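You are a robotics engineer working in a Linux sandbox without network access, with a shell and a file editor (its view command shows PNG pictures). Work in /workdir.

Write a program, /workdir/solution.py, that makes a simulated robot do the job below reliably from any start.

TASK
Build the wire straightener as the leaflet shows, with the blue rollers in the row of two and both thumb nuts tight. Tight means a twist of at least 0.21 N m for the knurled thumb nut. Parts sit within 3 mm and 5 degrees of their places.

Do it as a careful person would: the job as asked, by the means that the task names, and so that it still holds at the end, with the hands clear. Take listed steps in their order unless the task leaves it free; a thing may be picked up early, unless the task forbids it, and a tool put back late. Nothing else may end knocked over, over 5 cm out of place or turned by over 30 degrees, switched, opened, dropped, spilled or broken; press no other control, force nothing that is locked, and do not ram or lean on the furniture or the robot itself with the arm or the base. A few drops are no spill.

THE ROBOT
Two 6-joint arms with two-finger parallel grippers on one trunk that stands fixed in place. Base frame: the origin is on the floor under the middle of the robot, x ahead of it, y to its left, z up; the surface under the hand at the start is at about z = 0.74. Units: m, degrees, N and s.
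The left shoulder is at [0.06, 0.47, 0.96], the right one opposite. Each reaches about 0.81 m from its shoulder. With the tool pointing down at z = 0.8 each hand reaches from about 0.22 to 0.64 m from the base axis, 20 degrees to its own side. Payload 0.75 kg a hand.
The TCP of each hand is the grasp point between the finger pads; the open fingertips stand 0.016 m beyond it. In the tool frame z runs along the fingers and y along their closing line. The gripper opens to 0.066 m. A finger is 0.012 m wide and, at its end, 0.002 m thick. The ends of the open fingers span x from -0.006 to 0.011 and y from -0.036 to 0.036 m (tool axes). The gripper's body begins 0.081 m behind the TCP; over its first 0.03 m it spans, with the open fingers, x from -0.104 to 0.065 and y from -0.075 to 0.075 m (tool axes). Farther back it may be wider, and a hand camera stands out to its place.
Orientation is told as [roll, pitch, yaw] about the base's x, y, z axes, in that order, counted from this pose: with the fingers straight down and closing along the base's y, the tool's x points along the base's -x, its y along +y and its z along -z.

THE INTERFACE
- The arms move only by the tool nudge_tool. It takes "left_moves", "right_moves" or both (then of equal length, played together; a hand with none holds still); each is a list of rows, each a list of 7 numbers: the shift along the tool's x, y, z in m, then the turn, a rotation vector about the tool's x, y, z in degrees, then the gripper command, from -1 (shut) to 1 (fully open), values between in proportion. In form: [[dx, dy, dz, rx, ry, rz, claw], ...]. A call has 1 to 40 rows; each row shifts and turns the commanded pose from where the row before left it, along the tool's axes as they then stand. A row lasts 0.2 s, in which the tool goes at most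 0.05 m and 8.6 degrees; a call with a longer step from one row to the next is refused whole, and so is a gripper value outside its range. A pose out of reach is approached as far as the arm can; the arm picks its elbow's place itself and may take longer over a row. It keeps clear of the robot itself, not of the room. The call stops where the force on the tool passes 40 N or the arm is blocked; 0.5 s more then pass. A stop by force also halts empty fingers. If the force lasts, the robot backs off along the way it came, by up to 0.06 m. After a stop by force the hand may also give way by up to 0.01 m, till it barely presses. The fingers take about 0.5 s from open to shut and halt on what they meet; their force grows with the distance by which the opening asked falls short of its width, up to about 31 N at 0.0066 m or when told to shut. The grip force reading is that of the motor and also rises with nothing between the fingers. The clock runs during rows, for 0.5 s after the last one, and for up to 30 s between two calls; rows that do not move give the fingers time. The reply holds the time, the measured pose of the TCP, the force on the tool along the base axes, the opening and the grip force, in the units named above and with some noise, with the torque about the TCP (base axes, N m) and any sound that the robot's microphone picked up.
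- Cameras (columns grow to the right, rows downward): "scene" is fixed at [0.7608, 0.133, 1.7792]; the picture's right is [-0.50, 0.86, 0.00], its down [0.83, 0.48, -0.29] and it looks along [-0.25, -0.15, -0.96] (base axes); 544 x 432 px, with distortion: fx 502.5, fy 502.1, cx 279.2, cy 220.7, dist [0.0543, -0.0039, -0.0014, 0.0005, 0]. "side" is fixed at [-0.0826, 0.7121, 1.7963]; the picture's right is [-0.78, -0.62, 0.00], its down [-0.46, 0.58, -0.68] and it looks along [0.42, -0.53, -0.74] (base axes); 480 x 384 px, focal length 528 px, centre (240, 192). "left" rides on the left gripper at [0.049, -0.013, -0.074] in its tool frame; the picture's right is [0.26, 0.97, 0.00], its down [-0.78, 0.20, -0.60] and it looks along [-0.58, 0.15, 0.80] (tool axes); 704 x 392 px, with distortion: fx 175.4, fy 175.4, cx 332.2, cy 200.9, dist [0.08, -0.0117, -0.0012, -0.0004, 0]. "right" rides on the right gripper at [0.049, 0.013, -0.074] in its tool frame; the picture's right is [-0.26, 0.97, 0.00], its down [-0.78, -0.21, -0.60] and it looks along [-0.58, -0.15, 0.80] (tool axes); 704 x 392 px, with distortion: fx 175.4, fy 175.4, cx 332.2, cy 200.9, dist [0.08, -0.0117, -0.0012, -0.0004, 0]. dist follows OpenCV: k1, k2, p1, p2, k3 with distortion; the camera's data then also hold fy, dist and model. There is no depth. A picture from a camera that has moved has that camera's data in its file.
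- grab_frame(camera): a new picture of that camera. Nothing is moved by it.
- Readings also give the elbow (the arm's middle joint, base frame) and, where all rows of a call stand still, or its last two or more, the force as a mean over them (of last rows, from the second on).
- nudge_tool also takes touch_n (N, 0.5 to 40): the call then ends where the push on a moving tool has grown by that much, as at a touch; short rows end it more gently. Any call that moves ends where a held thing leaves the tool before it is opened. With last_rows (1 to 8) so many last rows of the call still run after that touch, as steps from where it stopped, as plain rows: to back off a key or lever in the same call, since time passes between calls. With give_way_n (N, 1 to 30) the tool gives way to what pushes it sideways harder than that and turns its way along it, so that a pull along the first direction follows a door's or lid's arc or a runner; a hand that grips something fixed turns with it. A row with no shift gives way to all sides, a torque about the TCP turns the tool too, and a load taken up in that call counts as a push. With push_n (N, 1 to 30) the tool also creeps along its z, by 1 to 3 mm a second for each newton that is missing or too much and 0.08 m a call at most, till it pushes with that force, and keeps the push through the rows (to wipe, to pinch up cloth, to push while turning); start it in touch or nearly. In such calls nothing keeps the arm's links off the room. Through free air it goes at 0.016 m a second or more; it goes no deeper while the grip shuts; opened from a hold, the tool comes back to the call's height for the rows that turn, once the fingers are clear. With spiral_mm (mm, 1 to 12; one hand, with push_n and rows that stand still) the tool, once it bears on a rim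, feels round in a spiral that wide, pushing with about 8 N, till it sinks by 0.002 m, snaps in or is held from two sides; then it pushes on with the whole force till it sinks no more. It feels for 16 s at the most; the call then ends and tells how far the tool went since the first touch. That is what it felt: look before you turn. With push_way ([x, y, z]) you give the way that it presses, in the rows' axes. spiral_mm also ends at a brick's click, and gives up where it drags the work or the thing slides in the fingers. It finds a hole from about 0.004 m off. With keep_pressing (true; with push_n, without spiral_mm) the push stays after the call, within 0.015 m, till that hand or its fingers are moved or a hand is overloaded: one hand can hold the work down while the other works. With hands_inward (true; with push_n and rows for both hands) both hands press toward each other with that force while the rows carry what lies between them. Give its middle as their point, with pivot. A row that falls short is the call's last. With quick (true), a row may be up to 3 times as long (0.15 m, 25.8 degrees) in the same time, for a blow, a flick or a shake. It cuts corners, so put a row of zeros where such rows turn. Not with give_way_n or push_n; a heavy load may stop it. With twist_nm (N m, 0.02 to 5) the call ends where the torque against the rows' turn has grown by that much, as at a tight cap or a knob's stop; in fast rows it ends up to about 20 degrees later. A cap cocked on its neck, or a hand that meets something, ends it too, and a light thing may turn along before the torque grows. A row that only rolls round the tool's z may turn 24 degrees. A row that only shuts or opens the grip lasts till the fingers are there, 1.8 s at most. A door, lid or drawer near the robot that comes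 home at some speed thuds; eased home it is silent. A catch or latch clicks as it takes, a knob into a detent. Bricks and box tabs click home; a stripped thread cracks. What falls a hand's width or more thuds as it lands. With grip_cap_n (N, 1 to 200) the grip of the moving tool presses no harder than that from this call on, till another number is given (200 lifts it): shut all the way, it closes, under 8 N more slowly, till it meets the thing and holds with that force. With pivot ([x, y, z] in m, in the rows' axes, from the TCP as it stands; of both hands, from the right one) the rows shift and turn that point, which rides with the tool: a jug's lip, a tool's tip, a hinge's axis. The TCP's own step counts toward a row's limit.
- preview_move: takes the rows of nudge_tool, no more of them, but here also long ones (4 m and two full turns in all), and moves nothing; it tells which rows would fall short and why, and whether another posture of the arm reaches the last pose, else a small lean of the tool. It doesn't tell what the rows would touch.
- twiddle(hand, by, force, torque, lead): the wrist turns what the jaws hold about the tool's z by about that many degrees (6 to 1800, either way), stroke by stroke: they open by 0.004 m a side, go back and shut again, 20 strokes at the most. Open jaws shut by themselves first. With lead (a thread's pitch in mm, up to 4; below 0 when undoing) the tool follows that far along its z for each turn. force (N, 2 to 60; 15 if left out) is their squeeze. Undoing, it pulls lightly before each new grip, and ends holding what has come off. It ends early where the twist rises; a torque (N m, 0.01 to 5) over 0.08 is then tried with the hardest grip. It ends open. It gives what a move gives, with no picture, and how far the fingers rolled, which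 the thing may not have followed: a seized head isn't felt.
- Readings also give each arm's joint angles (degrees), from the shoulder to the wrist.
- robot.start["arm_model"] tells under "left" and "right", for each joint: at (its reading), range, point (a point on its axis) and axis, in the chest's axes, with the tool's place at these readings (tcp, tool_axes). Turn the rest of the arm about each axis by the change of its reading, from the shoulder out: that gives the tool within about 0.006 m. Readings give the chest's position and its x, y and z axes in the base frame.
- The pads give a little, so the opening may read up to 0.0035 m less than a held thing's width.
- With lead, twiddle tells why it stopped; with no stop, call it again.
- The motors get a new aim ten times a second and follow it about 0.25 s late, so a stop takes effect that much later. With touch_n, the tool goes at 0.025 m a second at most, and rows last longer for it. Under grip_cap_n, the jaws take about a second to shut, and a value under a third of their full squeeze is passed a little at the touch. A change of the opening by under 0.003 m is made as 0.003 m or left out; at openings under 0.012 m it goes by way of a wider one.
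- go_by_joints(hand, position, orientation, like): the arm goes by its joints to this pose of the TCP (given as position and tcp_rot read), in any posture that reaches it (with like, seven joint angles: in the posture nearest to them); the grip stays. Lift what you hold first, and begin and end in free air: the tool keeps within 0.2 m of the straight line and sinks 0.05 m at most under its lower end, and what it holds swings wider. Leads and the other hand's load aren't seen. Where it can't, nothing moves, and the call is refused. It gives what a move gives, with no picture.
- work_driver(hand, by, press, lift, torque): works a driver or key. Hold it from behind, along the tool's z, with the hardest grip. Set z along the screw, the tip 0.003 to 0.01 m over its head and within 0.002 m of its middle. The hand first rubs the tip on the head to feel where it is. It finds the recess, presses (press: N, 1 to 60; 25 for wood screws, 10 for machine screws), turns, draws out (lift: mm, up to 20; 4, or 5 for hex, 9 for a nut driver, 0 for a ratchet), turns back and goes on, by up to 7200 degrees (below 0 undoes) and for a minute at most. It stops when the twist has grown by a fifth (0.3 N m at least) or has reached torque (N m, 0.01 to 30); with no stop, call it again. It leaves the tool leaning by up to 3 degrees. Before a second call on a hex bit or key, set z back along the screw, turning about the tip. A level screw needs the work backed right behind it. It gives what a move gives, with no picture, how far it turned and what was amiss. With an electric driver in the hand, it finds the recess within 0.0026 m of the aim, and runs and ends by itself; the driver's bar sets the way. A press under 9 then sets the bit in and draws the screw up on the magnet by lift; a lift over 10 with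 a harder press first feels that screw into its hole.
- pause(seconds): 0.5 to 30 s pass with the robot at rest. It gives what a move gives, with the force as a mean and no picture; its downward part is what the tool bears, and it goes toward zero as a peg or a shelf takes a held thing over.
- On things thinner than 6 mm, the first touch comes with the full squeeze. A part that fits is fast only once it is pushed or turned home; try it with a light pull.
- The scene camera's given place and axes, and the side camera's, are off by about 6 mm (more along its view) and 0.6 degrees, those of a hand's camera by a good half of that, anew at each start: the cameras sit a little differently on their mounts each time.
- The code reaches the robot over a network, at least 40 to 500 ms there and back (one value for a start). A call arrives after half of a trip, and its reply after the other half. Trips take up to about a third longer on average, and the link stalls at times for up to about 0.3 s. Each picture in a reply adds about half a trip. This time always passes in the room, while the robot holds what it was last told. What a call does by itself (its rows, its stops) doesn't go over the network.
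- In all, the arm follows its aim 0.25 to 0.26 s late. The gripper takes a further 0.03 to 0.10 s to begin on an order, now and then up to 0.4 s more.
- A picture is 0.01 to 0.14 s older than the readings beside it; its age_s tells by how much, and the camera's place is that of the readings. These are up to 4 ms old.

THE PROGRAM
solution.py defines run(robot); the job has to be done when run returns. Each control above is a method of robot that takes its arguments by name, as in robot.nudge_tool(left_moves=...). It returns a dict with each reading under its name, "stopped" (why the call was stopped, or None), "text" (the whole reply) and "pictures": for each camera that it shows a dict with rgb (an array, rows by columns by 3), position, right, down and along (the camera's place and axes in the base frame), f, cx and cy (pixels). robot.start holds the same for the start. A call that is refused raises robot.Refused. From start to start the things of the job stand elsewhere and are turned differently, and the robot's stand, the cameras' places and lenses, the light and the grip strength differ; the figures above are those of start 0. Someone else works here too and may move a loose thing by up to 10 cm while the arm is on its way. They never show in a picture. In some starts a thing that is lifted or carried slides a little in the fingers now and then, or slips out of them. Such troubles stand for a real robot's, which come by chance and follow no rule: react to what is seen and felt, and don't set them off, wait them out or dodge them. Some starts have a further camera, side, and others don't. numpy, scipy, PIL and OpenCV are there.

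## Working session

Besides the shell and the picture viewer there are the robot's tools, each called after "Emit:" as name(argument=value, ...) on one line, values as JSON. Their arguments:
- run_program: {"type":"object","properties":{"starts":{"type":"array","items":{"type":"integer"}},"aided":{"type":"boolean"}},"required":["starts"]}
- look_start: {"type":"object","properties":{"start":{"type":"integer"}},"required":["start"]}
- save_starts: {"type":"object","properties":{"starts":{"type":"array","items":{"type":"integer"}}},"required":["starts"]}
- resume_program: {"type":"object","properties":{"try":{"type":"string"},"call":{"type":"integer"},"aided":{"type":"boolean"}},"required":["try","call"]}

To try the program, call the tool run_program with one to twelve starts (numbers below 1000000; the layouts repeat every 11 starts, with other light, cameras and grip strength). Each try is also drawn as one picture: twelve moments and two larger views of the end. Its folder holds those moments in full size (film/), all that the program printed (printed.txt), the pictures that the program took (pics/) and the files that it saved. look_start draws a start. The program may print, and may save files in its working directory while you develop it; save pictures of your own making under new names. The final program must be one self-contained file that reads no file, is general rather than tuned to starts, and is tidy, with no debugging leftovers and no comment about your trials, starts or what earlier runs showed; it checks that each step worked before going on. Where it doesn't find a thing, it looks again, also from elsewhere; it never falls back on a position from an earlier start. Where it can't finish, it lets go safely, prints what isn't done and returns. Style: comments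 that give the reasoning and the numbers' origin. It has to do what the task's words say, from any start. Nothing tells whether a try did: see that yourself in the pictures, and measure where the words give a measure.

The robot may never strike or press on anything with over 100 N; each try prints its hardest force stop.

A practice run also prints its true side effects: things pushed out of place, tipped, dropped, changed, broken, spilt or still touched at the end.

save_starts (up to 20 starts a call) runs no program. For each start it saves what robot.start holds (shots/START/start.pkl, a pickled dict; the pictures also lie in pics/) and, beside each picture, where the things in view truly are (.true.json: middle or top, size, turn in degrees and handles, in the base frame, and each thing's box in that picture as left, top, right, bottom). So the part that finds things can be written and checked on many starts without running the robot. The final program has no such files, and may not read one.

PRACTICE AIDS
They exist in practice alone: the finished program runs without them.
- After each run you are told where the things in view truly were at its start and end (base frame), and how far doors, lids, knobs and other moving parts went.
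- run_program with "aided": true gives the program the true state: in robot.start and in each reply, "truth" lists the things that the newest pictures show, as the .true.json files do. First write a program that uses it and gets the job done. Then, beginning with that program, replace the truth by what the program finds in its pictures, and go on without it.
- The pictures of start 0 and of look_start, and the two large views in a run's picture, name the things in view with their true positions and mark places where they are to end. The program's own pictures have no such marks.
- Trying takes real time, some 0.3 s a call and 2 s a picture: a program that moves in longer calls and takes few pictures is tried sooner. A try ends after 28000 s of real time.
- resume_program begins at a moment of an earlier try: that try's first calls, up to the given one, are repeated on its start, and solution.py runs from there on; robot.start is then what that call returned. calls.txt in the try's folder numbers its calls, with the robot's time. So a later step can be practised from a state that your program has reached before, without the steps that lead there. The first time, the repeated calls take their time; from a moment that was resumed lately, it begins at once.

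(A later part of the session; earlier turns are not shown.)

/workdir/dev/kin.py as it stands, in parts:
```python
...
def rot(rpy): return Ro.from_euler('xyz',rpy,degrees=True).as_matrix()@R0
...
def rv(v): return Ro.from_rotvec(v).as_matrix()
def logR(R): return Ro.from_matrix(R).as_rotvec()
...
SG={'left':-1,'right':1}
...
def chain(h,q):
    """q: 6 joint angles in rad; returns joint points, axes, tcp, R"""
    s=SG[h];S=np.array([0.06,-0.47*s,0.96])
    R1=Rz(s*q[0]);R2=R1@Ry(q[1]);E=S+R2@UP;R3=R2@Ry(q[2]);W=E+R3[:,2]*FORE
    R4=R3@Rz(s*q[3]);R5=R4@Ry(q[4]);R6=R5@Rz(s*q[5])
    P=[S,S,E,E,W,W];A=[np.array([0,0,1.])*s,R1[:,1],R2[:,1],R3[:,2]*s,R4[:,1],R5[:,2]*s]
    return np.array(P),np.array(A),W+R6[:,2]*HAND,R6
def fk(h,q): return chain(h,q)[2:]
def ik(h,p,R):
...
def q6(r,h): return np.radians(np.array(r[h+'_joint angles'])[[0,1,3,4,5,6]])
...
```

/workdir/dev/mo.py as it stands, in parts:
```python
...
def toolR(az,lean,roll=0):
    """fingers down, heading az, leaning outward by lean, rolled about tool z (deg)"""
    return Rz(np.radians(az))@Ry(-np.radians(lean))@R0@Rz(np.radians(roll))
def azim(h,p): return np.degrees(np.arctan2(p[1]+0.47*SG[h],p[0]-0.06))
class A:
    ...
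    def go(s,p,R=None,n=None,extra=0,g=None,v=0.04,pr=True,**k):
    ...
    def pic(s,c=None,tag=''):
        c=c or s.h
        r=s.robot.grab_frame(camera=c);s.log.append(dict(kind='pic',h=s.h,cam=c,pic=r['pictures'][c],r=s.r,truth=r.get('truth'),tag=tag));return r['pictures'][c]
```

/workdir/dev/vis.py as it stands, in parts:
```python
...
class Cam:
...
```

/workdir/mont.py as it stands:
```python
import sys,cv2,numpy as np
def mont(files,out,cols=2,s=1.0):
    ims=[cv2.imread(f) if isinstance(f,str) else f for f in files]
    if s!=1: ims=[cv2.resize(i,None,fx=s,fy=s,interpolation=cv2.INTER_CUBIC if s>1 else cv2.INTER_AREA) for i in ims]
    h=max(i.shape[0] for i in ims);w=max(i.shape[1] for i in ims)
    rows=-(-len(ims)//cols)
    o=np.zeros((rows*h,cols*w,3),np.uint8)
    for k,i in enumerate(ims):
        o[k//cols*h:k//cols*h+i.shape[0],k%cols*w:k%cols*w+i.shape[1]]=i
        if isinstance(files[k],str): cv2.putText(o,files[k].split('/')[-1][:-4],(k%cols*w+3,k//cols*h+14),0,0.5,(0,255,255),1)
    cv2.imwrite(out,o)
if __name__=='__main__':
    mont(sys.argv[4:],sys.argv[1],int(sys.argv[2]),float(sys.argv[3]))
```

```bash
cd /workdir; cat > solution.py <<'EOF'
import sys
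sys.path.insert(0,'/workdir/dev')
from mo import *
def run(robot):
    log=[]
    L=A(robot,'left',log);Rr=A(robot,'right',log)
    def look(a,X,lean,back,up,tag,daz=0):
        X=np.array(X);az=azim(a.h,X)+daz;d=np.array([np.cos(np.radians(az)),np.sin(np.radians(az)),0])
        R=toolR(az,lean);C=X-d*back+[0,0,up];p=C-R@[.049,0,-.074]
        a.go([a.p[0],a.p[1],max(a.p[2],.87)]);a.go([p[0],p[1],.87],R);a.go(p,R,extra=1,v=.02);a.pic(tag=tag)
    look(L,[.576,.393,.762],35,.055,.045,'axle')
    look(L,[.643,.39,.762],35,.05,.02,'axle',daz=-10) if 0 else None
    look(L,[.438,.371,.768],35,.035,.05,'bush')
    look(L,[.415,.199,.75],35,.04,.06,'bush')
    L.go([.45,.3,.9],toolR(-30,20))
    look(Rr,[.45,-.191,.766],35,.04,.055,'roller')
    look(Rr,[.46,-.36,.763],35,.03,.055,'nut')
    look(Rr,[.59,-.295,.766],30,.05,.06,'plate')
    look(Rr,[.59,-.295,.766],0,.0,.14,'plate')
    look(Rr,[.53,-.104,.775],35,.06,.07,'stud')
    Rr.go([Rr.p[0],Rr.p[1],.9])
    Rr.go([.3,-.1,.95],toolR(60,40))
    for roll in (0,90,45):
        L.go([.33,.03,.87],toolR(-60,30,roll),extra=1);Rr.r=L.r;Rr.pic(tag='fing')
    L.go([.40,.3,.9],toolR(-30,20))
    Rr.go([.35,-.3,.9],toolR(30,0))
    X=np.array([.576,.393,.775]);R=toolR(azim('left',X),25)
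    L.go(X+[0,0,.07],R);L.go(X+[0,0,.008],R,v=.015,extra=1);L.pic(tag='grasp')
    L.go(L.p,g=0);L.pic(tag='grasp');L.go(L.p,g=-1,extra=1);L.pic(tag='grasp');L.go(L.p+[0,0,.1]);L.pic(tag='grasp')
    L.go([.40,.25,.9],toolR(-60,30))
    Rr.go([.3,-.1,.95],toolR(60,40))
    for roll in (0,90):
        L.go([.32,.01,.89],toolR(-60,40,roll),extra=1);Rr.r=L.r;Rr.pic(tag='fing')
    pickle.dump(log,open('log.pkl','wb'))
EOF
```

```text
(no output)
```

Emit:
run_program(starts=[0])

```text
start 0: the program ran to its end; ended at 86 s after 58 calls; force stops 0; side effects: none; picture: runs/006_start0/film.png
truly, at the start (base frame, m): straightener base middle [0.504, -0.013, 0.77], turned -74.0 degrees; steel axle middle [0.576, 0.393, 0.762], turned -8.0 degrees; flanged bronze bush middle [0.444, 0.262, 0.768], turned 22.0 degrees; white guide roller middle [0.532, -0.225, 0.766], turned 158.0 degrees; steel axle middle [0.644, 0.267, 0.762], turned -125.0 degrees; flanged bronze bush middle [0.438, 0.371, 0.768], turned 150.0 degrees; white guide roller middle [0.432, -0.269, 0.766], turned -94.0 degrees; steel axle middle [0.641, 0.198, 0.762], turned 25.0 degrees; flanged bronze bush middle [0.587, 0.187, 0.768], turned 121.0 degrees; white guide roller middle [0.532, -0.365, 0.766], turned 53.0 degrees; steel axle middle [0.643, 0.39, 0.762], turned 133.0 degrees; flanged bronze bush middle [0.558, 0.144, 0.768], turned 68.0 degrees; blue guide roller middle [0.496, -0.293, 0.766], turned -153.0 degrees; steel axle middle [0.673, 0.157, 0.748], turned 78.0 degrees; flanged bronze bush middle [0.415, 0.199, 0.75], turned -53.0 degrees; blue guide roller middle [0.45, -0.191, 0.766], turned 46.0 degrees
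truly, at the end (base frame, m): straightener base middle [0.504, -0.013, 0.77], turned -74.0 degrees; steel axle middle [0.576, 0.393, 0.762], turned -8.0 degrees; flanged bronze bush middle [0.444, 0.262, 0.768], turned 22.0 degrees; white guide roller middle [0.532, -0.225, 0.766], turned 158.0 degrees; steel axle middle [0.644, 0.267, 0.762], turned -125.0 degrees; flanged bronze bush middle [0.438, 0.371, 0.768], turned 150.0 degrees; white guide roller middle [0.432, -0.269, 0.766], turned -94.0 degrees; steel axle middle [0.641, 0.198, 0.762], turned 25.0 degrees; flanged bronze bush middle [0.587, 0.187, 0.768], turned 121.0 degrees; white guide roller middle [0.532, -0.365, 0.766], turned 53.0 degrees; steel axle middle [0.643, 0.39, 0.762], turned 133.0 degrees; flanged bronze bush middle [0.558, 0.144, 0.768], turned 68.0 degrees; blue guide roller middle [0.496, -0.293, 0.766], turned -153.0 degrees; steel axle middle [0.673, 0.157, 0.748], turned 78.0 degrees; flanged bronze bush middle [0.415, 0.199, 0.75], turned -53.0 degrees; blue guide roller middle [0.45, -0.191, 0.766], turned 46.0 degrees
.7 5. ] [ 0.2 -0.5 -0.  -0.1  0.3  0.8] [-0.3, -1.0, 0.1] 0.066 None 35.5 2.22 
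r [ 618.  -285.8  870. ] [ -8.1  -0.  -14.7] [ 0.2  0.7  1.3 -0.1 -0.3  0.7] [0.0, 0.9, -1.1] 0.066 None 37.3 1.29 
r [ 636.5 -279.6  870. ] [-6.   1.7 -3. ] None [-2.4, -1.1, 0.9] 0.066 None 38.9 1.25 
r [ 636.5 -279.6  832. ] [-1.3  4.   5.7] None [-0.6, 0.6, 0.4] 0.066 None 40.3 1.8 
r [ 636.5 -279.6  870. ] [ -6.    2.2 -11.8] None [0.7, 0.3, 0.0] 0.066 None 41.8 1.05 
r [547.8 -90.1 870. ] [-10.6  -2.9 -19.8] [ 0.8  0.   4.  -2.9 -3.7  3. ] [-1.0, -0.7, 0.3] 0.066 stopped in row 6 (right hand): the arm was blocked; the commanded pose is now the measured one 44.5 1.94 
r [547.8 -90.1 812.5] [-6.6  1.1 -7.2] [ 0.8 -0.2  2.5 -3.2 -3.2  3.1] [-0.8, -1.2, 0.7] 0.066 None 46.1 1.94 
r [547.8 -90.1 900. ] [-10.3  -3.2 -23.5] [ 0.8  0.2  4.2 -2.7 -3.8  2.8] [0.8, 0.1, -1.7] 0.066 None 48.1 1.53 
r [ 300. -100.  950.] [ -5.4   1.5 -22.2] [ 2.   2.2  2.5 -9.1 -4.9  9.5] [1.9, 2.0, 0.7] 0.066 None 50.2 2.19 
l [330.  30. 870.] [-1.5  6.4 28.4] [-0.3 -3.4 -1.2 -0.3  5.8  0.2] [-0.8, 1.0, 1.4] 0.066 None 52.9 2.99 
l [330.  30. 870.] [ 2.   2.2 29.2] [-0.2 -2.9 -2.  -0.9  5.4  1.5] [-0.9, 0.7, 1.6] 0.066 None 56.7 2.49 
l [330.  30. 870.] [ 1.1  3.  28.9] [-0.2 -2.8 -2.2 -0.7  6.1  0.5] [-0.6, 1.7, 0.1] 0.066 None 59.3 1.59 
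l [400. 300. 900.] [ 1.1 -2.2 26.5] [-0.  -2.2 -3.3  0.3  6.1 -0.3] [1.7, -0.9, -0.3] 0.066 None 62.7 1.91 
r [ 350. -300.  900.] [-10.    0.1 -16.4] [ 1.2 -0.7  4.5 -0.7 -5.6  1.6] [-3.0, -1.4, -0.1] 0.066 None 64.9 2.13 
l [576. 393. 845.] [-8.6 -2.3 28. ] [ 0.2 -3.7 -0.3  0.7  5.1 -0.2] [-0.7, 0.3, 0.1] 0.066 None 66.9 1.38 
l [576. 393. 783.] [-0.2 -3.4 32.1] [ 0.2 -4.  -0.5  0.7  4.6 -0.1] [0.3, -0.2, 1.2] 0.066 None 68.9 1.41 
l [576. 393. 783.] [-1.1 -3.3 30.9] [ 0.2 -3.9 -0.5  0.8  4.6 -0.1] [0.3, 0.6, 1.1] 0.033 None 70.6 0.89 
l [576. 393. 783.] [-1.7 -3.4 30.3] [ 0.2 -3.8 -0.5  1.   4.8 -0.1] [-1.2, 0.0, 1.1] 0.0 None 72.4 1.09 
l [576. 393. 883.] [-1.7 -1.9 13. ] [ 0.1 -0.4 -2.8  0.6  5.5 -0.2] [-0.2, 1.1, -1.2] 0.0 None 74.3 1.14 
l [400. 250. 900.] [ 3.5  0.5 27.6] [-0.3 -2.5 -3.5 -4.8  5.6  6.2] [1.8, -0.9, 0.1] 0.0 None 77.0 1.6 
r [ 300. -100.  950.] [ -8.   -3.  -21.3] [ 1.9  1.2  3.5 -8.2 -5.   8.4] [-1.2, -1.5, 0.3] 0.066 None 79.2 1.59 
l [320.  10. 890.] [ 0.   3.  28.7] [-0.2 -3.2 -1.8  1.2  6.  -1.4] [0.1, 2.3, -0.3] 0.0 None 81.6 1.73 
l [320.  10. 890.] [ 1.8  1.9 29.1] [-0.2 -2.9 -2.4 -0.1  6.4  0.3] [-1.8, 2.9, -0.4] 0.0 None 85.5 2.61
```

```bash
cd /workdir; python3 -c "
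import pickle,cv2
from mont import mont
L=pickle.load(open('runs/006_start0/log.pkl','rb'))
P=[l for l in L if l['kind']=='pic']
print([p['tag'] for p in P])
mont([p['pic']['rgb'][...,::-1] for p in [P[i] for i in (0,1,3,4,6,7,9,12)]],'v/m.png',2)
"; grep -n -B1 -A1 -i "stopped\|REACH" runs/006_start0/printed.txt | cut -c1-220
```

```text
['axle', 'bush', 'bush', 'roller', 'nut', 'plate', 'plate', 'stud', 'fing', 'fing', 'fing', 'grasp', 'grasp', 'grasp', 'grasp', 'fing', 'fing']
5-l [484.  358.9 870. ] [ 2.  -1.2 -3.7] [-0.2  1.  -0.7  3.1  0.3 -2.7] [2.1, -0.1, -0.5] 0.066 None 9.5 1.41 
6:l [484.  358.9 785.5] [ 2.8 -2.7 36.5] [   0.2   -6.    -0.6  185.4   -5.  -184.7] [0.3, 0.0, 1.6] 0.066 None 11.2 1.52 REACH
7-l [484.  358.9 870. ] [-5.7 -1.7 21.6] [ 0.4 -3.5 -1.1  0.3  5.8  0.3] [-1.0, 0.5, -1.7] 0.066 None 13.1 1.42 
--
23-r [ 636.5 -279.6  870. ] [ -6.    2.2 -11.8] None [0.7, 0.3, 0.0] 0.066 None 41.8 1.05 
24:r [547.8 -90.1 870. ] [-10.6  -2.9 -19.8] [ 0.8  0.   4.  -2.9 -3.7  3. ] [-1.0, -0.7, 0.3] 0.066 stopped in row 6 (right hand): the arm was blocked; the commanded pose is now the measured one 44.5 1.94 
25-r [547.8 -90.1 812.5] [-6.6  1.1 -7.2] [ 0.8 -0.2  2.5 -3.2 -3.2  3.1] [-0.8, -1.2, 0.7] 0.066 None 46.1 1.94 
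```

View /workdir/v/m.png

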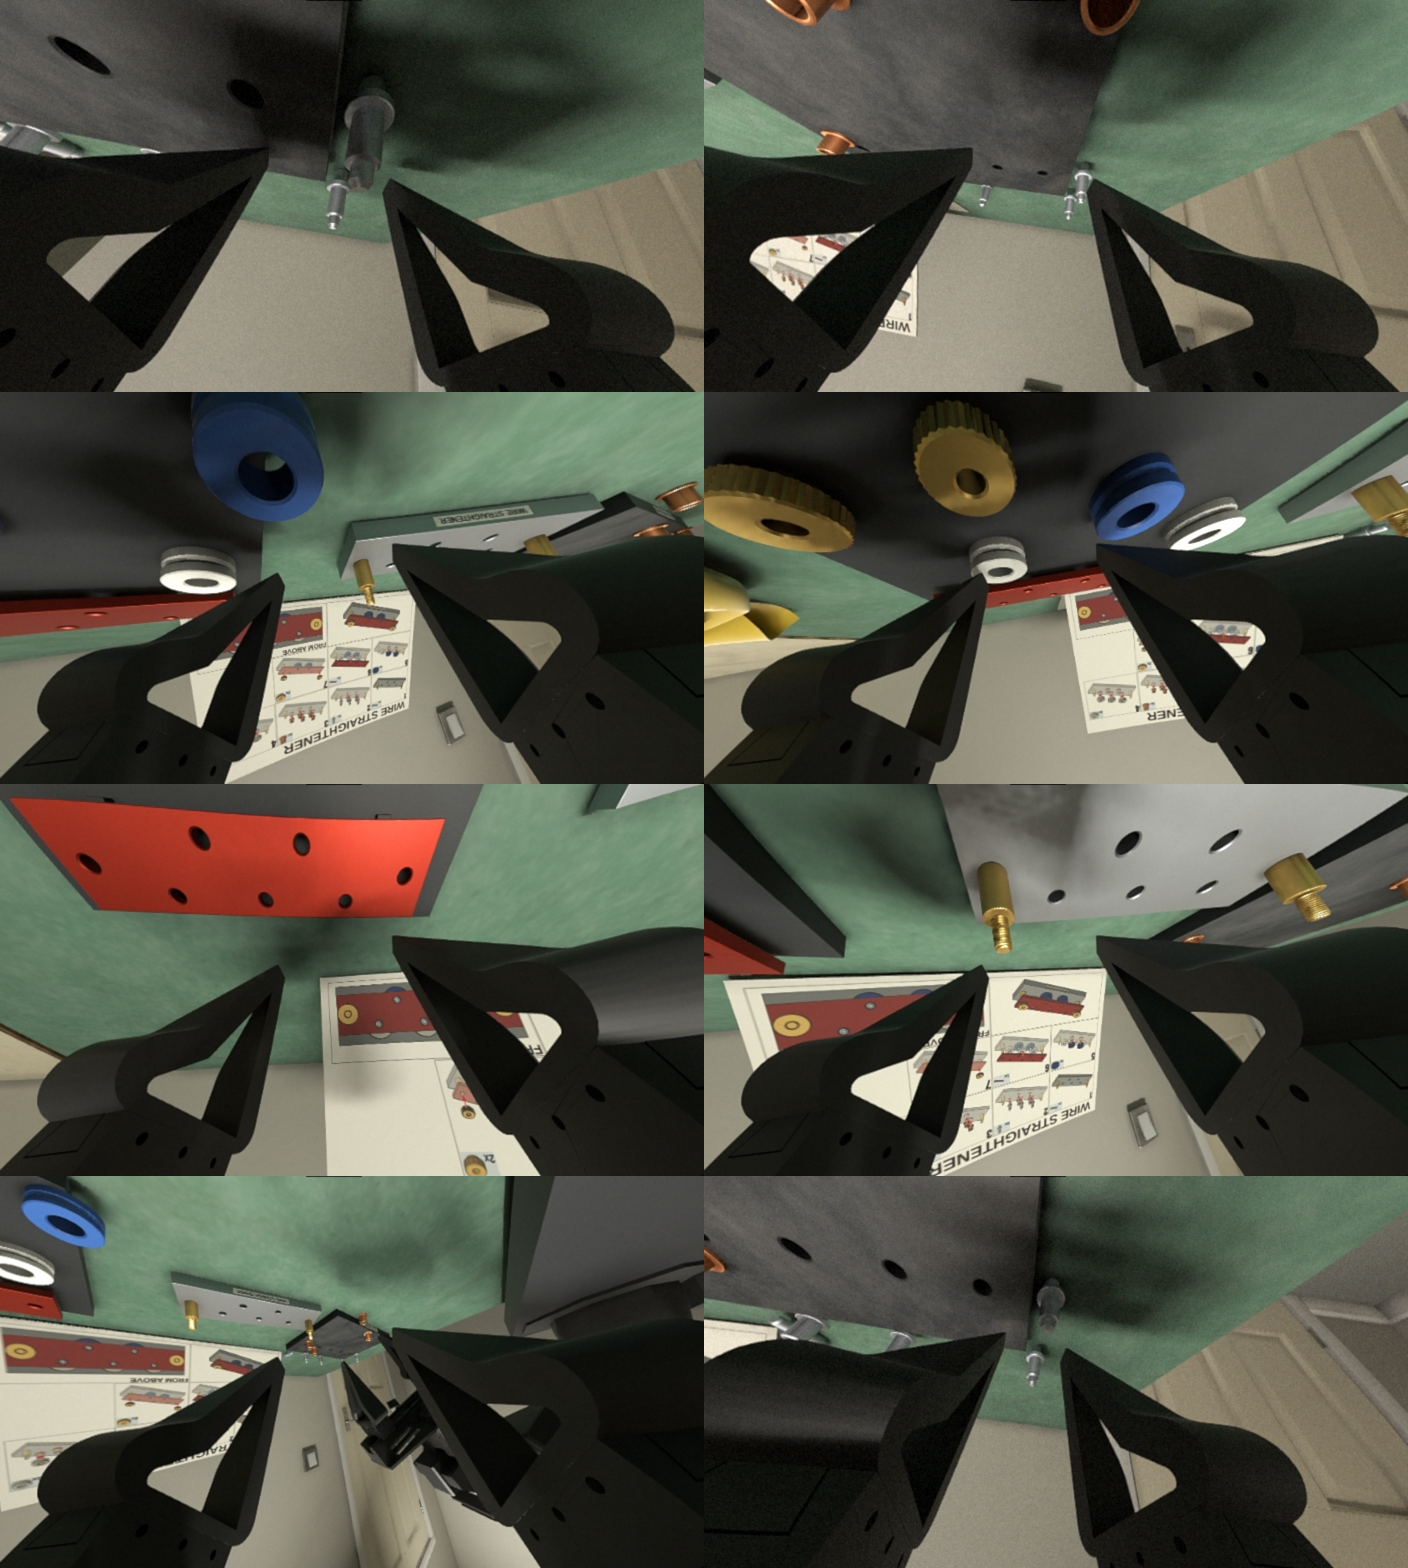

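```bash
cd /workdir/dev; cat > t4.py <<'EOF'
from vis import *
import pickle
np.set_printoptions(suppress=True,linewidth=200,precision=2)
L=pickle.load(open('../runs/005_start0/log.pkl','rb'))
for h in SG:
    o=[];o2=[]
    for l in L:
        if l['kind']=='pic' and l['cam']==h:
            c=Cam(l['pic']);r=l['r'];Rt=rot(r[h+'_tcp_rot']);o.append(np.r_[Rt.T@(c.p-r[h+'_position'])*1e3,np.degrees(logR(Rt.T@c.R))])
            o2.append((fk(h,q6(r,h))[0]-r[h+'_position'])*1e3)
    print(h,np.mean(o,0),np.std(o,0),np.mean(o2,0),np.std(o2,0))
    E=[];T=[];S=[];Q=[];qp=None
    for l in [l for l in L if l['kind']=='move' and l['h']==h][:24]:
        r=l['r'];q=ik(h,np.array(r[h+'_position']),rot(r[h+'_tcp_rot']));qc=ik(h,l['p'],l['R']);P,A,p,R=chain(h,q)
        J=np.c_[np.cross(A,p-P),A];t=J@np.r_[r[h+'_wrist_force'],r[h+'_torque']]
        if qp is not None:
            pe=l['p']+(pp-l['p'])*.1;Re=l['R']@rv(logR(l['R'].T@Rp)*.1)
            E.append(q-qc);T.append(t);S.append(qc-ik(h,pe,Re));Q.append(q)
        qp=q;pp,Rp=l['p'],l['R']
    E,T,S=np.array(E),np.array(T),np.array(S)
    for j in range(6):
        a=np.polyfit(E[:,j],T[:,j],1);m=abs(S[:,j])>.004
        print(j,'kp',round(a[0],1),'t0',round(a[1],2),'corr',round(np.corrcoef(E[:,j],T[:,j])[0,1],2),'e+',np.degrees(np.sort(E[m&(S[:,j]>0),j])),'e-',np.degrees(np.sort(E[m&(S[:,j]<0),j])))
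EOF
python3 t4.py
```

```text
left [ 48.59 -12.67 -73.82 -31.18 -23.91  72.37] [0.18 0.17 0.2  0.05 0.06 0.05] [-0.04  0.09 -0.08] [0.26 0.21 0.3 ]
0 kp -0.0 t0 -0.01 corr -0.0 e+ [-0.38 -0.13 -0.13 -0.1  -0.03 -0.01  0.17  0.26] e- [-0.19 -0.18 -0.02  0.06  0.1   0.18  0.19  0.24  0.35  0.46]
1 kp 8.4 t0 0.03 corr 0.3 e+ [-0.65 -0.53 -0.49 -0.45 -0.3  -0.07 -0.01 -0.    0.16  0.25  0.49  0.8   0.97] e- [0.63 1.05 1.22 1.29 1.61 2.14]
2 kp 19.3 t0 0.4 corr 0.34 e+ [-2.07 -1.13 -1.04 -1.03 -0.73 -0.62] e- [-1.93 -1.32 -0.74 -0.67 -0.5  -0.28 -0.18 -0.18 -0.15  0.22  0.44  0.78  0.81  0.9 ]
3 kp 1.8 t0 -0.0 corr 0.14 e+ [-0.52 -0.51 -0.45 -0.05  0.    0.09  0.11  0.24] e- [0.09 0.13 0.17 0.36 0.37 0.51 0.57 0.64 0.69 1.09 1.59]
4 kp 4.7 t0 0.17 corr 0.07 e+ [-0.24 -0.14  0.02  0.05  0.06  0.12  0.25  0.3   0.34  0.48  0.5   0.52  0.64  0.73  0.79  0.79  1.41] e- [0.1  0.61 0.74 0.93 1.43]
5 kp 1.1 t0 0.0 corr 0.31 e+ [-1.47 -0.68 -0.62 -0.48 -0.37 -0.34 -0.27 -0.19 -0.16] e- [-0.06  0.05  0.12  0.24  0.26  0.28  0.29  0.51  0.61  0.91]
right [ 48.39  12.63 -73.28 -25.72 -33.26 100.74] [0.25 0.25 0.24 0.06 0.05 0.06] [-0.05 -0.04 -0.14] [0.25 0.31 0.36]
0 kp -3.1 t0 0.02 corr -0.05 e+ [-0.43 -0.37 -0.24 -0.23 -0.23 -0.21 -0.05  0.04  0.06  0.1   0.19  0.2 ] e- [-0.72 -0.12 -0.07 -0.07  0.06  0.32  0.34]
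1 kp 5.9 t0 0.09 corr 0.16 e+ [-0.31 -0.07 -0.04 -0.02  0.03  0.04  0.08  0.11  0.12  0.25  0.27  0.35  0.92] e- [0.08 0.57 1.05 1.08 1.18 1.28 1.31 1.52]
2 kp 12.4 t0 0.21 corr 0.14 e+ [-0.92 -0.83 -0.77 -0.68 -0.66 -0.56 -0.33 -0.24] e- [-2.16 -0.91 -0.71 -0.67 -0.5  -0.43 -0.34 -0.27 -0.24  0.01  0.22  0.27]
3 kp 1.7 t0 0.02 corr 0.17 e+ [-1.76 -0.67 -0.67 -0.43 -0.35 -0.32 -0.26 -0.24 -0.21 -0.14 -0.06  0.15  0.8 ] e- [-0.17 -0.14 -0.    0.01  0.01  0.05  0.09  0.21  0.22  0.24]
4 kp 41.6 t0 -0.19 corr 0.47 e+ [-0.33 -0.2   0.11  0.12  0.12  0.18  0.41  0.48  0.58  0.64  0.65  0.72  0.85  1.03  1.15] e- [0.12 0.24 0.24 0.46 0.54]
5 kp 0.1 t0 -0.0 corr 0.02 e+ [-0.31 -0.3  -0.23 -0.23 -0.23 -0.13 -0.12  0.05  0.19  1.27] e- [-0.99 -0.19  0.07  0.12  0.28  0.29  0.41  0.45  0.53  0.66  0.76  1.7 ]
```

```bash
cd /workdir/dev; cat > core.py <<'EOF'
import numpy as np
import cv2
from scipy.spatial.transform import Rotation

EX, EY, EZ = np.eye(3)
rad, deg, norm = np.radians, np.degrees, np.linalg.norm

# ---------------------------------------------------------------- geometry
def rx(a):
    c, s = np.cos(a), np.sin(a)
    return np.array([[1, 0, 0], [0, c, -s], [0, s, c]])
def ry(a):
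    c, s = np.cos(a), np.sin(a)
    return np.array([[c, 0, s], [0, 1, 0], [-s, 0, c]])
def rz(a):
    c, s = np.cos(a), np.sin(a)
    return np.array([[c, -s, 0], [s, c, 0], [0, 0, 1]])
def turn(vector):
    return cv2.Rodrigues(np.asarray(vector, float))[0]
def turn_of(R):
    return Rotation.from_matrix(R).as_rotvec()
def unit(v):
    return v / (norm(v, axis=-1, keepdims=True) + 1e-12)
def wrap(a):
    return (a + np.pi) % (2 * np.pi) - np.pi
def heading(a):
    return np.array([np.cos(a), np.sin(a), 0.0])

TOOL_DOWN = np.diag([-1.0, 1.0, -1.0])
SIGN = {'left': -1, 'right': 1}
SHOULDER = {side: np.array([0.06, -0.47 * s, 0.96]) for side, s in SIGN.items()}
UPPER_ARM, FOREARM, HAND = np.array([0.05955, 0, 0.3]), 0.3, 0.1998

def chain(side, q):
    s, shoulder = SIGN[side], SHOULDER[side]
    R1 = rz(s * q[0])
    R2 = R1 @ ry(q[1])
    R3 = R2 @ ry(q[2])
    R4 = R3 @ rz(s * q[3])
    R5 = R4 @ ry(q[4])
    R6 = R5 @ rz(s * q[5])
    elbow = shoulder + R2 @ UPPER_ARM
    wrist = elbow + R3[:, 2] * FOREARM
    points = np.array([shoulder, shoulder, elbow, elbow, wrist, wrist])
    axes = np.array([EZ * s, R1[:, 1], R2[:, 1], R3[:, 2] * s, R4[:, 1], R5[:, 2] * s])
    return wrist + R6[:, 2] * HAND, R6, points, axes

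def joints_for(side, p, R):
    s, w = SIGN[side], p - R[:, 2] * HAND - SHOULDER[side]
    upper, crook = norm(UPPER_ARM), np.arctan2(UPPER_ARM[0], UPPER_ARM[2])
    cosine = (w @ w - upper ** 2 - FOREARM ** 2) / (2 * upper * FOREARM)
    bend = np.arccos(np.clip(cosine, -1, 1))
    waist = np.arctan2(w[1], w[0])
    lift = np.arctan2(np.hypot(w[0], w[1]), w[2]) - np.arctan2(FOREARM * np.sin(bend), upper + FOREARM * np.cos(bend))
    M = (rz(waist) @ ry(lift + bend)).T @ R
    return np.array([s * waist, lift - crook, bend + crook, s * np.arctan2(M[1, 2], M[0, 2]),
                     np.arccos(np.clip(M[2, 2], -1, 1)), s * np.arctan2(M[2, 1], -M[2, 0])])

def read_pose(reply, side):
    R = Rotation.from_euler('xyz', reply[side + '_tcp_rot'], degrees=True).as_matrix() @ TOOL_DOWN
    return np.array(reply[side + '_position'], float), R

# ---------------------------------------------------------------- cameras
class View:
    def __init__(self, picture, p=None, R=None):
        self.picture, self.rgb = picture, picture['rgb']
        if p is None:
            U, _, V = np.linalg.svd(np.array([picture[k] for k in ('right', 'down', 'along')], float).T)
            p, R = np.array(picture['position'], float), U @ V
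        self.p, self.R = p, R
        self.f = np.array([picture['f'], picture.get('fy', picture['f'])], float)
        self.c = np.array([picture['cx'], picture['cy']], float)
        self.lens = np.array(picture.get('dist', np.zeros(5)), float)
    def placed(self, p, R):
        other = object.__new__(View)
        other.__dict__.update(self.__dict__, p=p, R=R)
        return other
    def nudged(self, x):
        return self.placed(self.p + x[:3], turn(x[3:6]) @ self.R)
    def distort(self, x):
        k1, k2, p1, p2, k3 = self.lens
        a, b = x[..., 0], x[..., 1]
        r = np.minimum(a * a + b * b, 5.5)
        g = 1 + r * (k1 + r * (k2 + r * k3))
        return np.stack([a * g + 2 * p1 * a * b + p2 * (r + 2 * a * a), b * g + p1 * (r + 2 * b * b) + 2 * p2 * a * b], -1)
    def pixel(self, X):
        x = (np.asarray(X) - self.p) @ self.R
        return self.distort(x[..., :2] / np.maximum(x[..., 2:], 1e-3)) * self.f + self.c
    def ray(self, u):
        seen = (np.asarray(u, float) - self.c) / self.f
        x = seen.copy()
        for _ in range(20):
            x += 0.8 * (seen - self.distort(x))
        return unit(np.concatenate([x, np.ones_like(x[..., :1])], -1) @ self.R.T)
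    def at_height(self, u, z):
        d = self.ray(u)
        return self.p + d * ((z - self.p[2]) / d[..., 2:])
    def edges(self, X, tangent, outward):
        u = self.pixel(X)
        t = self.pixel(X + tangent * 1e-4) - u
        n = unit(np.stack([t[:, 1], -t[:, 0]], 1))
        return u, n * np.sign(((self.pixel(X + outward * 1e-4) - u) * n).sum(1))[:, None]

def sample(image, u, mode=cv2.INTER_LINEAR):
    u = np.asarray(u, np.float32)
    if u.ndim == 2:
        return sample(image, u[None], mode)[0]
    return cv2.remap(image, u[..., 0], u[..., 1], mode, borderMode=cv2.BORDER_CONSTANT)

# ---------------------------------------------------------------- calibration
NPAR = 28
MOUNT = {'left': (np.array([.04859, -.01267, -.07382]), turn(rad([-31.18, -23.91, 72.37]))),
         'right': (np.array([.04839, .01263, -.07328]), turn(rad([-25.72, -33.26, 100.74])))}
def gravity_torques(side, q):
    p, R, points, axes = chain(side, q)
    masses = [(1, points[1:3].mean(0), .8), (2, points[3:5].mean(0), .7), (5, points[4] + R @ [-.01, 0, .09], .8)]
    return np.array([sum(np.cross(c - points[j], -9.8 * m * EZ) @ axes[j] for last, c, m in masses if last >= j) for j in range(6)])

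class Calibration:
    """state: per arm 6 joint zeros, 4 sags, 6 root, 6 mount, 6 gain; then base x, y, yaw"""
    def __init__(self):
        arm = [.01, .012, .012, .04, .04, .04] + [.0015, .003, .01, .01] + [.005] * 3 + [.008, .008, .002] + [.003] * 3 + [.005] * 3 + [.004] * 6
        self.x = np.zeros(2 * NPAR + 3)
        self.P = np.diag(np.r_[arm, arm, .02, .02, .1] ** 2)
    def part(self, side):
        k = NPAR * (side == 'right')
        return slice(k, k + NPAR)
    def tool(self, side, q, about=None):
        y = self.x[self.part(side)]
        load, mid = gravity_torques(side, q), q - [.7, .7, 1.2, 0, 1, 0]
        true = q + y[:6] + y[22:28] * mid
        true[1:5] += y[6:10] * load[1:5]
        p, R, points, axes = chain(side, true)
        root = turn(y[13:16])
        p, R = root @ (p - SHOULDER[side]) + SHOULDER[side] + y[10:13], root @ R
        if about is None:
            return p, R
        o = p + R @ about
        Jq = np.c_[np.cross(axes, o - points), axes].T
        Jr = np.r_[np.eye(6)[:3], np.c_[np.cross(np.eye(3), o - SHOULDER[side]), np.eye(3)]].T
        J = np.zeros((6, len(self.x)))
        J[:, self.part(side)] = np.c_[Jq, (Jq * load)[:, 1:5], Jr, np.kron(np.eye(2), R), Jq * mid]
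        return p, R, J
    def mount(self, side):
        y = self.x[self.part(side)]
        return MOUNT[side][0] + y[16:19], turn(y[19:22]) @ MOUNT[side][1]
    def joints(self, side, p, R):
        goal_p, goal_R = p, R
        for _ in range(4):
            q = joints_for(side, goal_p, goal_R)
            got_p, got_R = self.tool(side, q)
            read_p, read_R = chain(side, q)[:2]
            goal_p, goal_R = read_p + p - got_p, R @ got_R.T @ read_R
        return joints_for(side, goal_p, goal_R)
    def picture_joints(self, side, picture):
        given = View(picture)
        R = given.R @ MOUNT[side][1].T
        return joints_for(side, given.p - R @ MOUNT[side][0], R)
    def view(self, side, picture):
        q = self.picture_joints(side, picture)
        offset, axes = self.mount(side)
        p, R, J = self.tool(side, q, offset)
        view = View(picture, p + R @ offset, R @ axes)
        view.J, view.side, view.q, view.tool = J, side, q, (p, R)
        return view
    def update(self, J, prior, x, posterior):
        K = self.P @ J.T @ np.linalg.inv(prior)
        self.x += K @ x
        self.P -= K @ (prior - posterior) @ K.T
        self.P = (self.P + self.P.T) / 2
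    def base(self):
        return np.r_[self.x[-3:-1], BASE_TOP], rz(self.x[-1])
    def set_base(self, pose, spread):
        self.x[-3:] = pose
        self.P[-3:], self.P[:, -3:] = 0, 0
        self.P[-3:, -3:] = np.diag(np.square(spread))

BASE_TOP = 0.756
HOLES = np.array([(-.056, .015), (0, .015), (.056, .015), (-.028, -.015), (.028, -.015)])

def fit_edges(image, model, x, weight, spans, centre=None, clear=None, floor=4.0):
    x = np.array(x, float)
    centre = x.copy() if centre is None else centre
    h, w = image.shape
    for span in spans:
        u, n = model(x)
        t = np.arange(-span - 1, span + 1.01, 0.5)
        line = u[:, None] + t[None, :, None] * n[:, None]
        profile = sample(image, line)
        g, t, i = profile[:, :-2] - profile[:, 2:], t[1:-1], np.arange(len(u))
        k = np.argmax(g * np.exp(-0.5 * (t / span) ** 2), 1).clip(1, len(t) - 2)
        for _ in range(2):
            k = (k + (g[i, k + 1] > g[i, k]) - 1 * (g[i, k - 1] > g[i, k])).clip(1, len(t) - 2)
        a, b, c = g[i, k - 1], g[i, k], g[i, k + 1]
        ends = line[:, [0, -1]]
        seen = (ends.min((1, 2)) > 1) & (ends[..., 0].max(1) < w - 2) & (ends[..., 1].max(1) < h - 2)
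        if clear is not None:
            seen &= clear(x, u)
        good = seen & (b > floor) & (b >= a) & (b >= c)
        d = np.where(good, t[k] + 0.25 * (a - c) / np.minimum(a - 2 * b + c, -1e-6), 0)
        J = np.stack([((model(x + e)[0] - u) * n).sum(1) / 1e-5 for e in np.eye(len(x)) * 1e-5], 1)
        step, strength = np.zeros(len(x)), good * np.minimum(b / (4 * floor), 1) / 0.5 ** 2
        for scale in np.geomspace(span, max(span / 4, 0.5), 5):
            wt = strength / (1 + ((d - J @ step) / scale) ** 2) ** 2
            H = J.T @ (J * wt[:, None]) + weight
            step = np.linalg.solve(H, J.T @ (wt * d) - weight @ (x - centre))
        x = x + step
    return x, H, good & (abs(d - J @ step) < 0.8), seen

def rectangle_edges(a, b, z=0.0, step=0.004):
    rows = [((t, s * b, z), EX, s * EY) for s in (-1, 1) for t in np.arange(step / 2 - a, a, step)]
    rows += [((s * a, t, z), EY, s * EX) for s in (-1, 1) for t in np.arange(step / 2 - b, b, step)]
    return np.array(rows, float).transpose(1, 0, 2)
def circle_edges(x, y, z, r, sign, count=16):
    e = np.array([heading(a) for a in np.arange(count) * 2 * np.pi / count])
    return np.array([e * r + [x, y, z], np.cross(EZ, e), e * sign])
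BASE_EDGES = np.concatenate([rectangle_edges(.108, .038)] + [circle_edges(x, y, 0, .0054, -1) for x, y in HOLES], 1)

def metal_image(rgb):
    f = rgb.astype(np.float32)
    return cv2.GaussianBlur(f[..., 0] + f[..., 2] - f[..., 1], (0, 0), 0.7)

WOBBLE = np.diag([.0003 ** 2] * 3 + [.0015 ** 2] * 3)
def track_base(cal, view, edges=BASE_EDGES, clear=None, update=True):
    origin, axes = cal.base()
    X, T, N = edges[0] @ axes.T + origin, edges[1] @ axes.T, edges[2] @ axes.T
    J = view.J.copy()
    J[:2, -3:-1] = -np.eye(2)
    J[:, -1] = -np.r_[np.cross(EZ, view.p - origin), EZ]
    prior = J @ cal.P @ J.T + WOBBLE
    weight, image = np.linalg.inv(prior), metal_image(view.rgb)
    model = lambda x: view.nudged(x).edges(X, T, N)
    draws = np.random.default_rng(0).multivariate_normal(np.zeros(6), prior * 1.5, 1200)
    spread = np.median([np.median(norm(view.nudged(x).pixel(X) - view.pixel(X), axis=1)) for x in draws[:15]])
    starts = [np.zeros(6)]
    if spread > 2.5:
        soft = cv2.GaussianBlur(np.sqrt(np.maximum(image, 0) + 10), (0, 0), 2)
        slope = np.dstack([cv2.Sobel(soft, -1, 1, 0), cv2.Sobel(soft, -1, 0, 1)])
        normal = model(np.zeros(6))[1]
        score = [np.clip((sample(slope, view.nudged(x).pixel(X)) * normal).sum(1), -2, 2).sum() for x in draws]
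        starts = draws[np.argsort(score)[:6]]
    spans = [8, 6, 4, 3, 2, 2] if spread > 2.5 else [4, 3, 2, 2]
    fits = [fit_edges(image, model, x, weight, spans, np.zeros(6), clear) for x in starts]
    x, H, hit, seen = max(fits, key=lambda f: f[2].sum() - f[0] @ weight @ f[0] / 2)
    if update and hit.sum() > 40:
        cal.update(J, prior, x, np.linalg.inv(H))
    return view.nudged(x), x, hit, seen, x @ weight @ x
EOF
cat > t5.py <<'EOF'
from core import *
import pickle,time
np.set_printoptions(suppress=True,linewidth=200,precision=2)
L=pickle.load(open('../runs/005_start0/log.pkl','rb'));P=[l for l in L if l['kind']=='pic'][1:45]
cal=Calibration();cal.set_base([.504,-.013,rad(-74)],[.002,.002,.005])
for p in P:
    t=time.time();v,x,hit,seen,m=track_base(cal,cal.view(p['h'],p['pic']))
    print(p['h'],hit.sum(),seen.sum(),x[:3]*1e3,deg(x[3:]),round(m,1),round(time.time()-t,2))
print(cal.x[:28]*1e3,cal.x[28:]*1e3,sep='\n')
pickle.dump(cal,open('cal_s0.pkl','wb'))
EOF
python3 t5.py | awk 'NR<8||NR%3==0||NR>44||(NR>22&&NR<28)'
```

```text
left 196 220 [ 3.64 -0.35 -4.18] [2.48 0.32 1.73] 2.1 0.13
left 162 226 [-0.97  0.2   0.14] [0.   0.02 0.  ] 1.3 0.01
left 214 226 [-0.06 -0.68 -0.22] [-0.01 -0.17  0.11] 1.1 0.01
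left 207 226 [ 0.17 -0.71 -0.19] [-0.05 -0.03  0.05] 1.9 0.01
left 149 181 [0.16 0.18 0.06] [-0.1  -0.15  0.06] 1.3 0.13
left 201 226 [ 0.29 -0.34 -0.2 ] [-0.01  0.11  0.02] 1.4 0.01
left 200 226 [-0.08  0.01 -0.17] [-0.04 -0.06  0.02] 0.3 0.01
left 172 226 [-0.03 -0.33  0.1 ] [-0.03 -0.02  0.02] 0.6 0.01
left 216 226 [ 0.04  0.06 -0.16] [ 0.04  0.01 -0.02] 0.4 0.01
left 200 226 [-0.01  0.1  -0.13] [-0.01 -0.03  0.02] 0.2 0.01
left 188 201 [ 0.33 -0.02  0.13] [-0.08  0.07 -0.05] 1.0 0.01
left 209 226 [ 0.08 -0.02  0.01] [-0.05 -0.05 -0.03] 0.4 0.01
right 212 226 [-6.17  3.85  0.17] [ 1.12 -1.66 -2.68] 4.4 0.13
right 213 226 [-1.21  0.13  1.03] [-0.01 -0.19  0.16] 1.1 0.13
right 159 169 [-0.05 -0.3  -0.01] [-0.07 -0.08 -0.01] 0.4 0.13
right 186 203 [0.16 0.21 0.1 ] [-0.02  0.04 -0.04] 0.2 0.01
right 205 226 [-0.98  0.31 -0.24] [0.27 0.12 0.03] 1.8 0.12
right 193 226 [ 0.32 -0.33 -0.51] [-0.07  0.16 -0.06] 2.0 0.01
right 183 219 [ 0.05 -0.13  0.12] [-0.06  0.17 -0.01] 1.9 0.01
right 216 226 [-0.04  0.17  0.05] [-0.04 -0.07 -0.  ] 0.8 0.01
right 179 206 [-0.01  0.03 -0.04] [ 0.01 -0.06  0.03] 0.4 0.01
right 193 217 [ 0.69 -0.11 -0.18] [ 0.07 -0.11 -0.  ] 2.9 0.01
[  3.23  -5.28  -9.85 -25.65  23.11  39.74   0.6    0.8   -1.45  -1.47   1.68  -2.12   0.21   7.09   5.33  -0.13  -1.11   1.72   2.75  -5.09   0.21  -0.6   -2.12  -0.31   2.68   0.1   -0.15  -0.31]
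[    1.21     5.87    -5.85     3.59   -49.81    37.1     -0.63    -0.49     1.73     2.22    -8.74    -1.32     4.52    -8.36     8.47     0.05     2.57    -0.95    -1.85    -0.81     1.25     1.09
    -2.82     0.72    -0.15    -0.79     0.05    -0.1    505.13   -12.45 -1287.78]
```

```bash
cd /workdir/dev; cat > t6.py <<'EOF'
import sys;sys.path.insert(0,'/workdir')
from core import *
import pickle,time
from mont import mont
cal=pickle.load(open('cal_s0.pkl','rb'))
P=[l for r in ('003','005','006') for l in pickle.load(open(f'../runs/{r}_start0/log.pkl','rb')) if r!='003' and l['kind']=='pic' and l['cam']!='scene' and l['tag'] not in('drag','after')]
V=[cal.view(p['cam'],p['pic']) for p in P]
def side(v,X,w=.03,lo=.732,hi=.805,res=.0002):
    d=X-v.p;d[2]=0;d=unit(d);e=np.cross(d,EZ)
    a,b=np.meshgrid(np.arange(-w,w,res),np.arange(hi,lo,-res))
    im=sample(v.rgb,v.pixel(X*[1,1,0]+a[...,None]*e+b[...,None]*EZ),cv2.INTER_CUBIC)[...,::-1].astype(float)
    im=(255*(im/max(np.percentile(im,98),40)).clip(0,1)**.7).astype(np.uint8)
    for z in np.arange(.74,hi,.005):
        y=int((hi-z)/res);cv2.line(im,(0,y),(12 if round(z*1000)%10==0 else 6,y),(0,0,255))
    for x in np.arange(-.02,.021,.005): cv2.line(im,(int((x+w)/res),0),(int((x+w)/res),8),(0,0,255))
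    el=deg(np.arcsin(unit(v.p-X)[2]));cv2.putText(im,f'{el:.0f}deg {norm(v.p-X)*1e3:.0f}mm',(20,25),0,.5,(0,255,255))
    return im
def best(X,n,maxel=35):
    X=np.array(X);o=[]
    for v in V:
        u=v.pixel(X);el=deg(np.arcsin(unit(v.p-X)[2]))
        if (X-v.p)@v.R[:,2]>.02 and 15<u[0]<690 and 15<u[1] and (u[1]<150 or (u[1]<260 and abs(u[0]-330)<45)) and el<maxel:
            o.append((-norm(v.pixel(X+.001*np.cross(unit(X-v.p),EZ))-u),len(o),v))
    return [side(v,X) for _,_,v in sorted(o)[:n]]
if __name__=='__main__':
    B,Rb=cal.base()
    o=best([.576,.393,.762],2)+best([.641,.198,.762],1)+best([.643,.39,.762],1)+best([.558,.144,.768],2)+best([.532,-.225,.766],1)+best([.532,-.365,.766],1)+best(B+Rb@[.094,0,.02],2)+best(B+Rb@[-.094,0,.02],2)
    mont(o,'/workdir/v/m.png',4)
EOF
python3 t6.py
```

```text
(no output)
```

View /workdir/v/m.png

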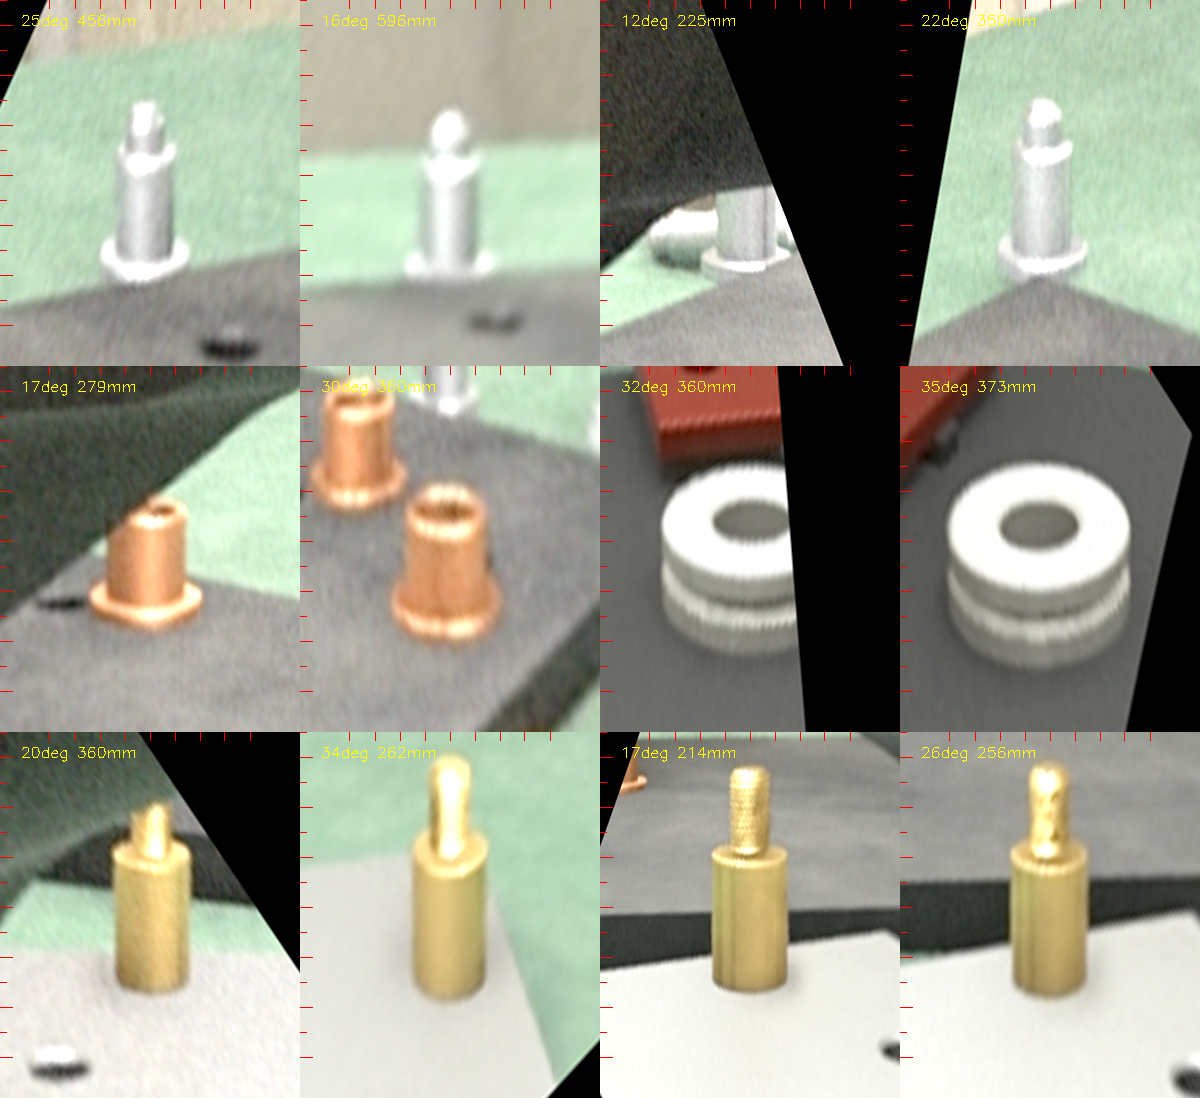

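```bash
cd /workdir/dev; cat > t7.py <<'EOF'
import sys;sys.path.insert(0,'/workdir')
from core import *
import pickle,time
from mont import mont
cal=pickle.load(open('cal_s0.pkl','rb'))
P=[l for r in ('005','006') for l in pickle.load(open(f'../runs/{r}_start0/log.pkl','rb')) if l['kind']=='pic' and l['cam']!='scene']
def med(h,gap):
    I=[p['pic']['rgb'] for p in P if p['cam']==h and abs(p['r'][h+'_finger_gap']-gap)<.001]
    return np.mean(I,0).astype(np.uint8),[p for p in P if p['cam']==h][0]['pic']
o=[]
for h,gap in (('left',.066),('left',.033),('left',0),('right',.066)):
    im,pic=med(h,gap)
    c=(255*(im[120:300,220:460,::-1]/160.).clip(0,1)**.5).astype(np.uint8)
    c=cv2.resize(c,None,fx=3,fy=3,interpolation=cv2.INTER_CUBIC)
    v=View(pic,*cal.mount(h))
    for s in (-1,1):
        for x in (-.006,.0025,.011):
            for z in (.016,0,-.02):
                u=(v.pixel([x,s*gap/2,z])-[220,120]+.5)*3;cv2.circle(c,tuple(int(k) for k in u),2,(0,0,255) if z>0 else (255,0,0) if z==0 else (0,255,255),-1)
    o.append(c)
mont(o,'/workdir/v/m.png',2)
EOF
python3 t7.py
```

```text
(no output)
```

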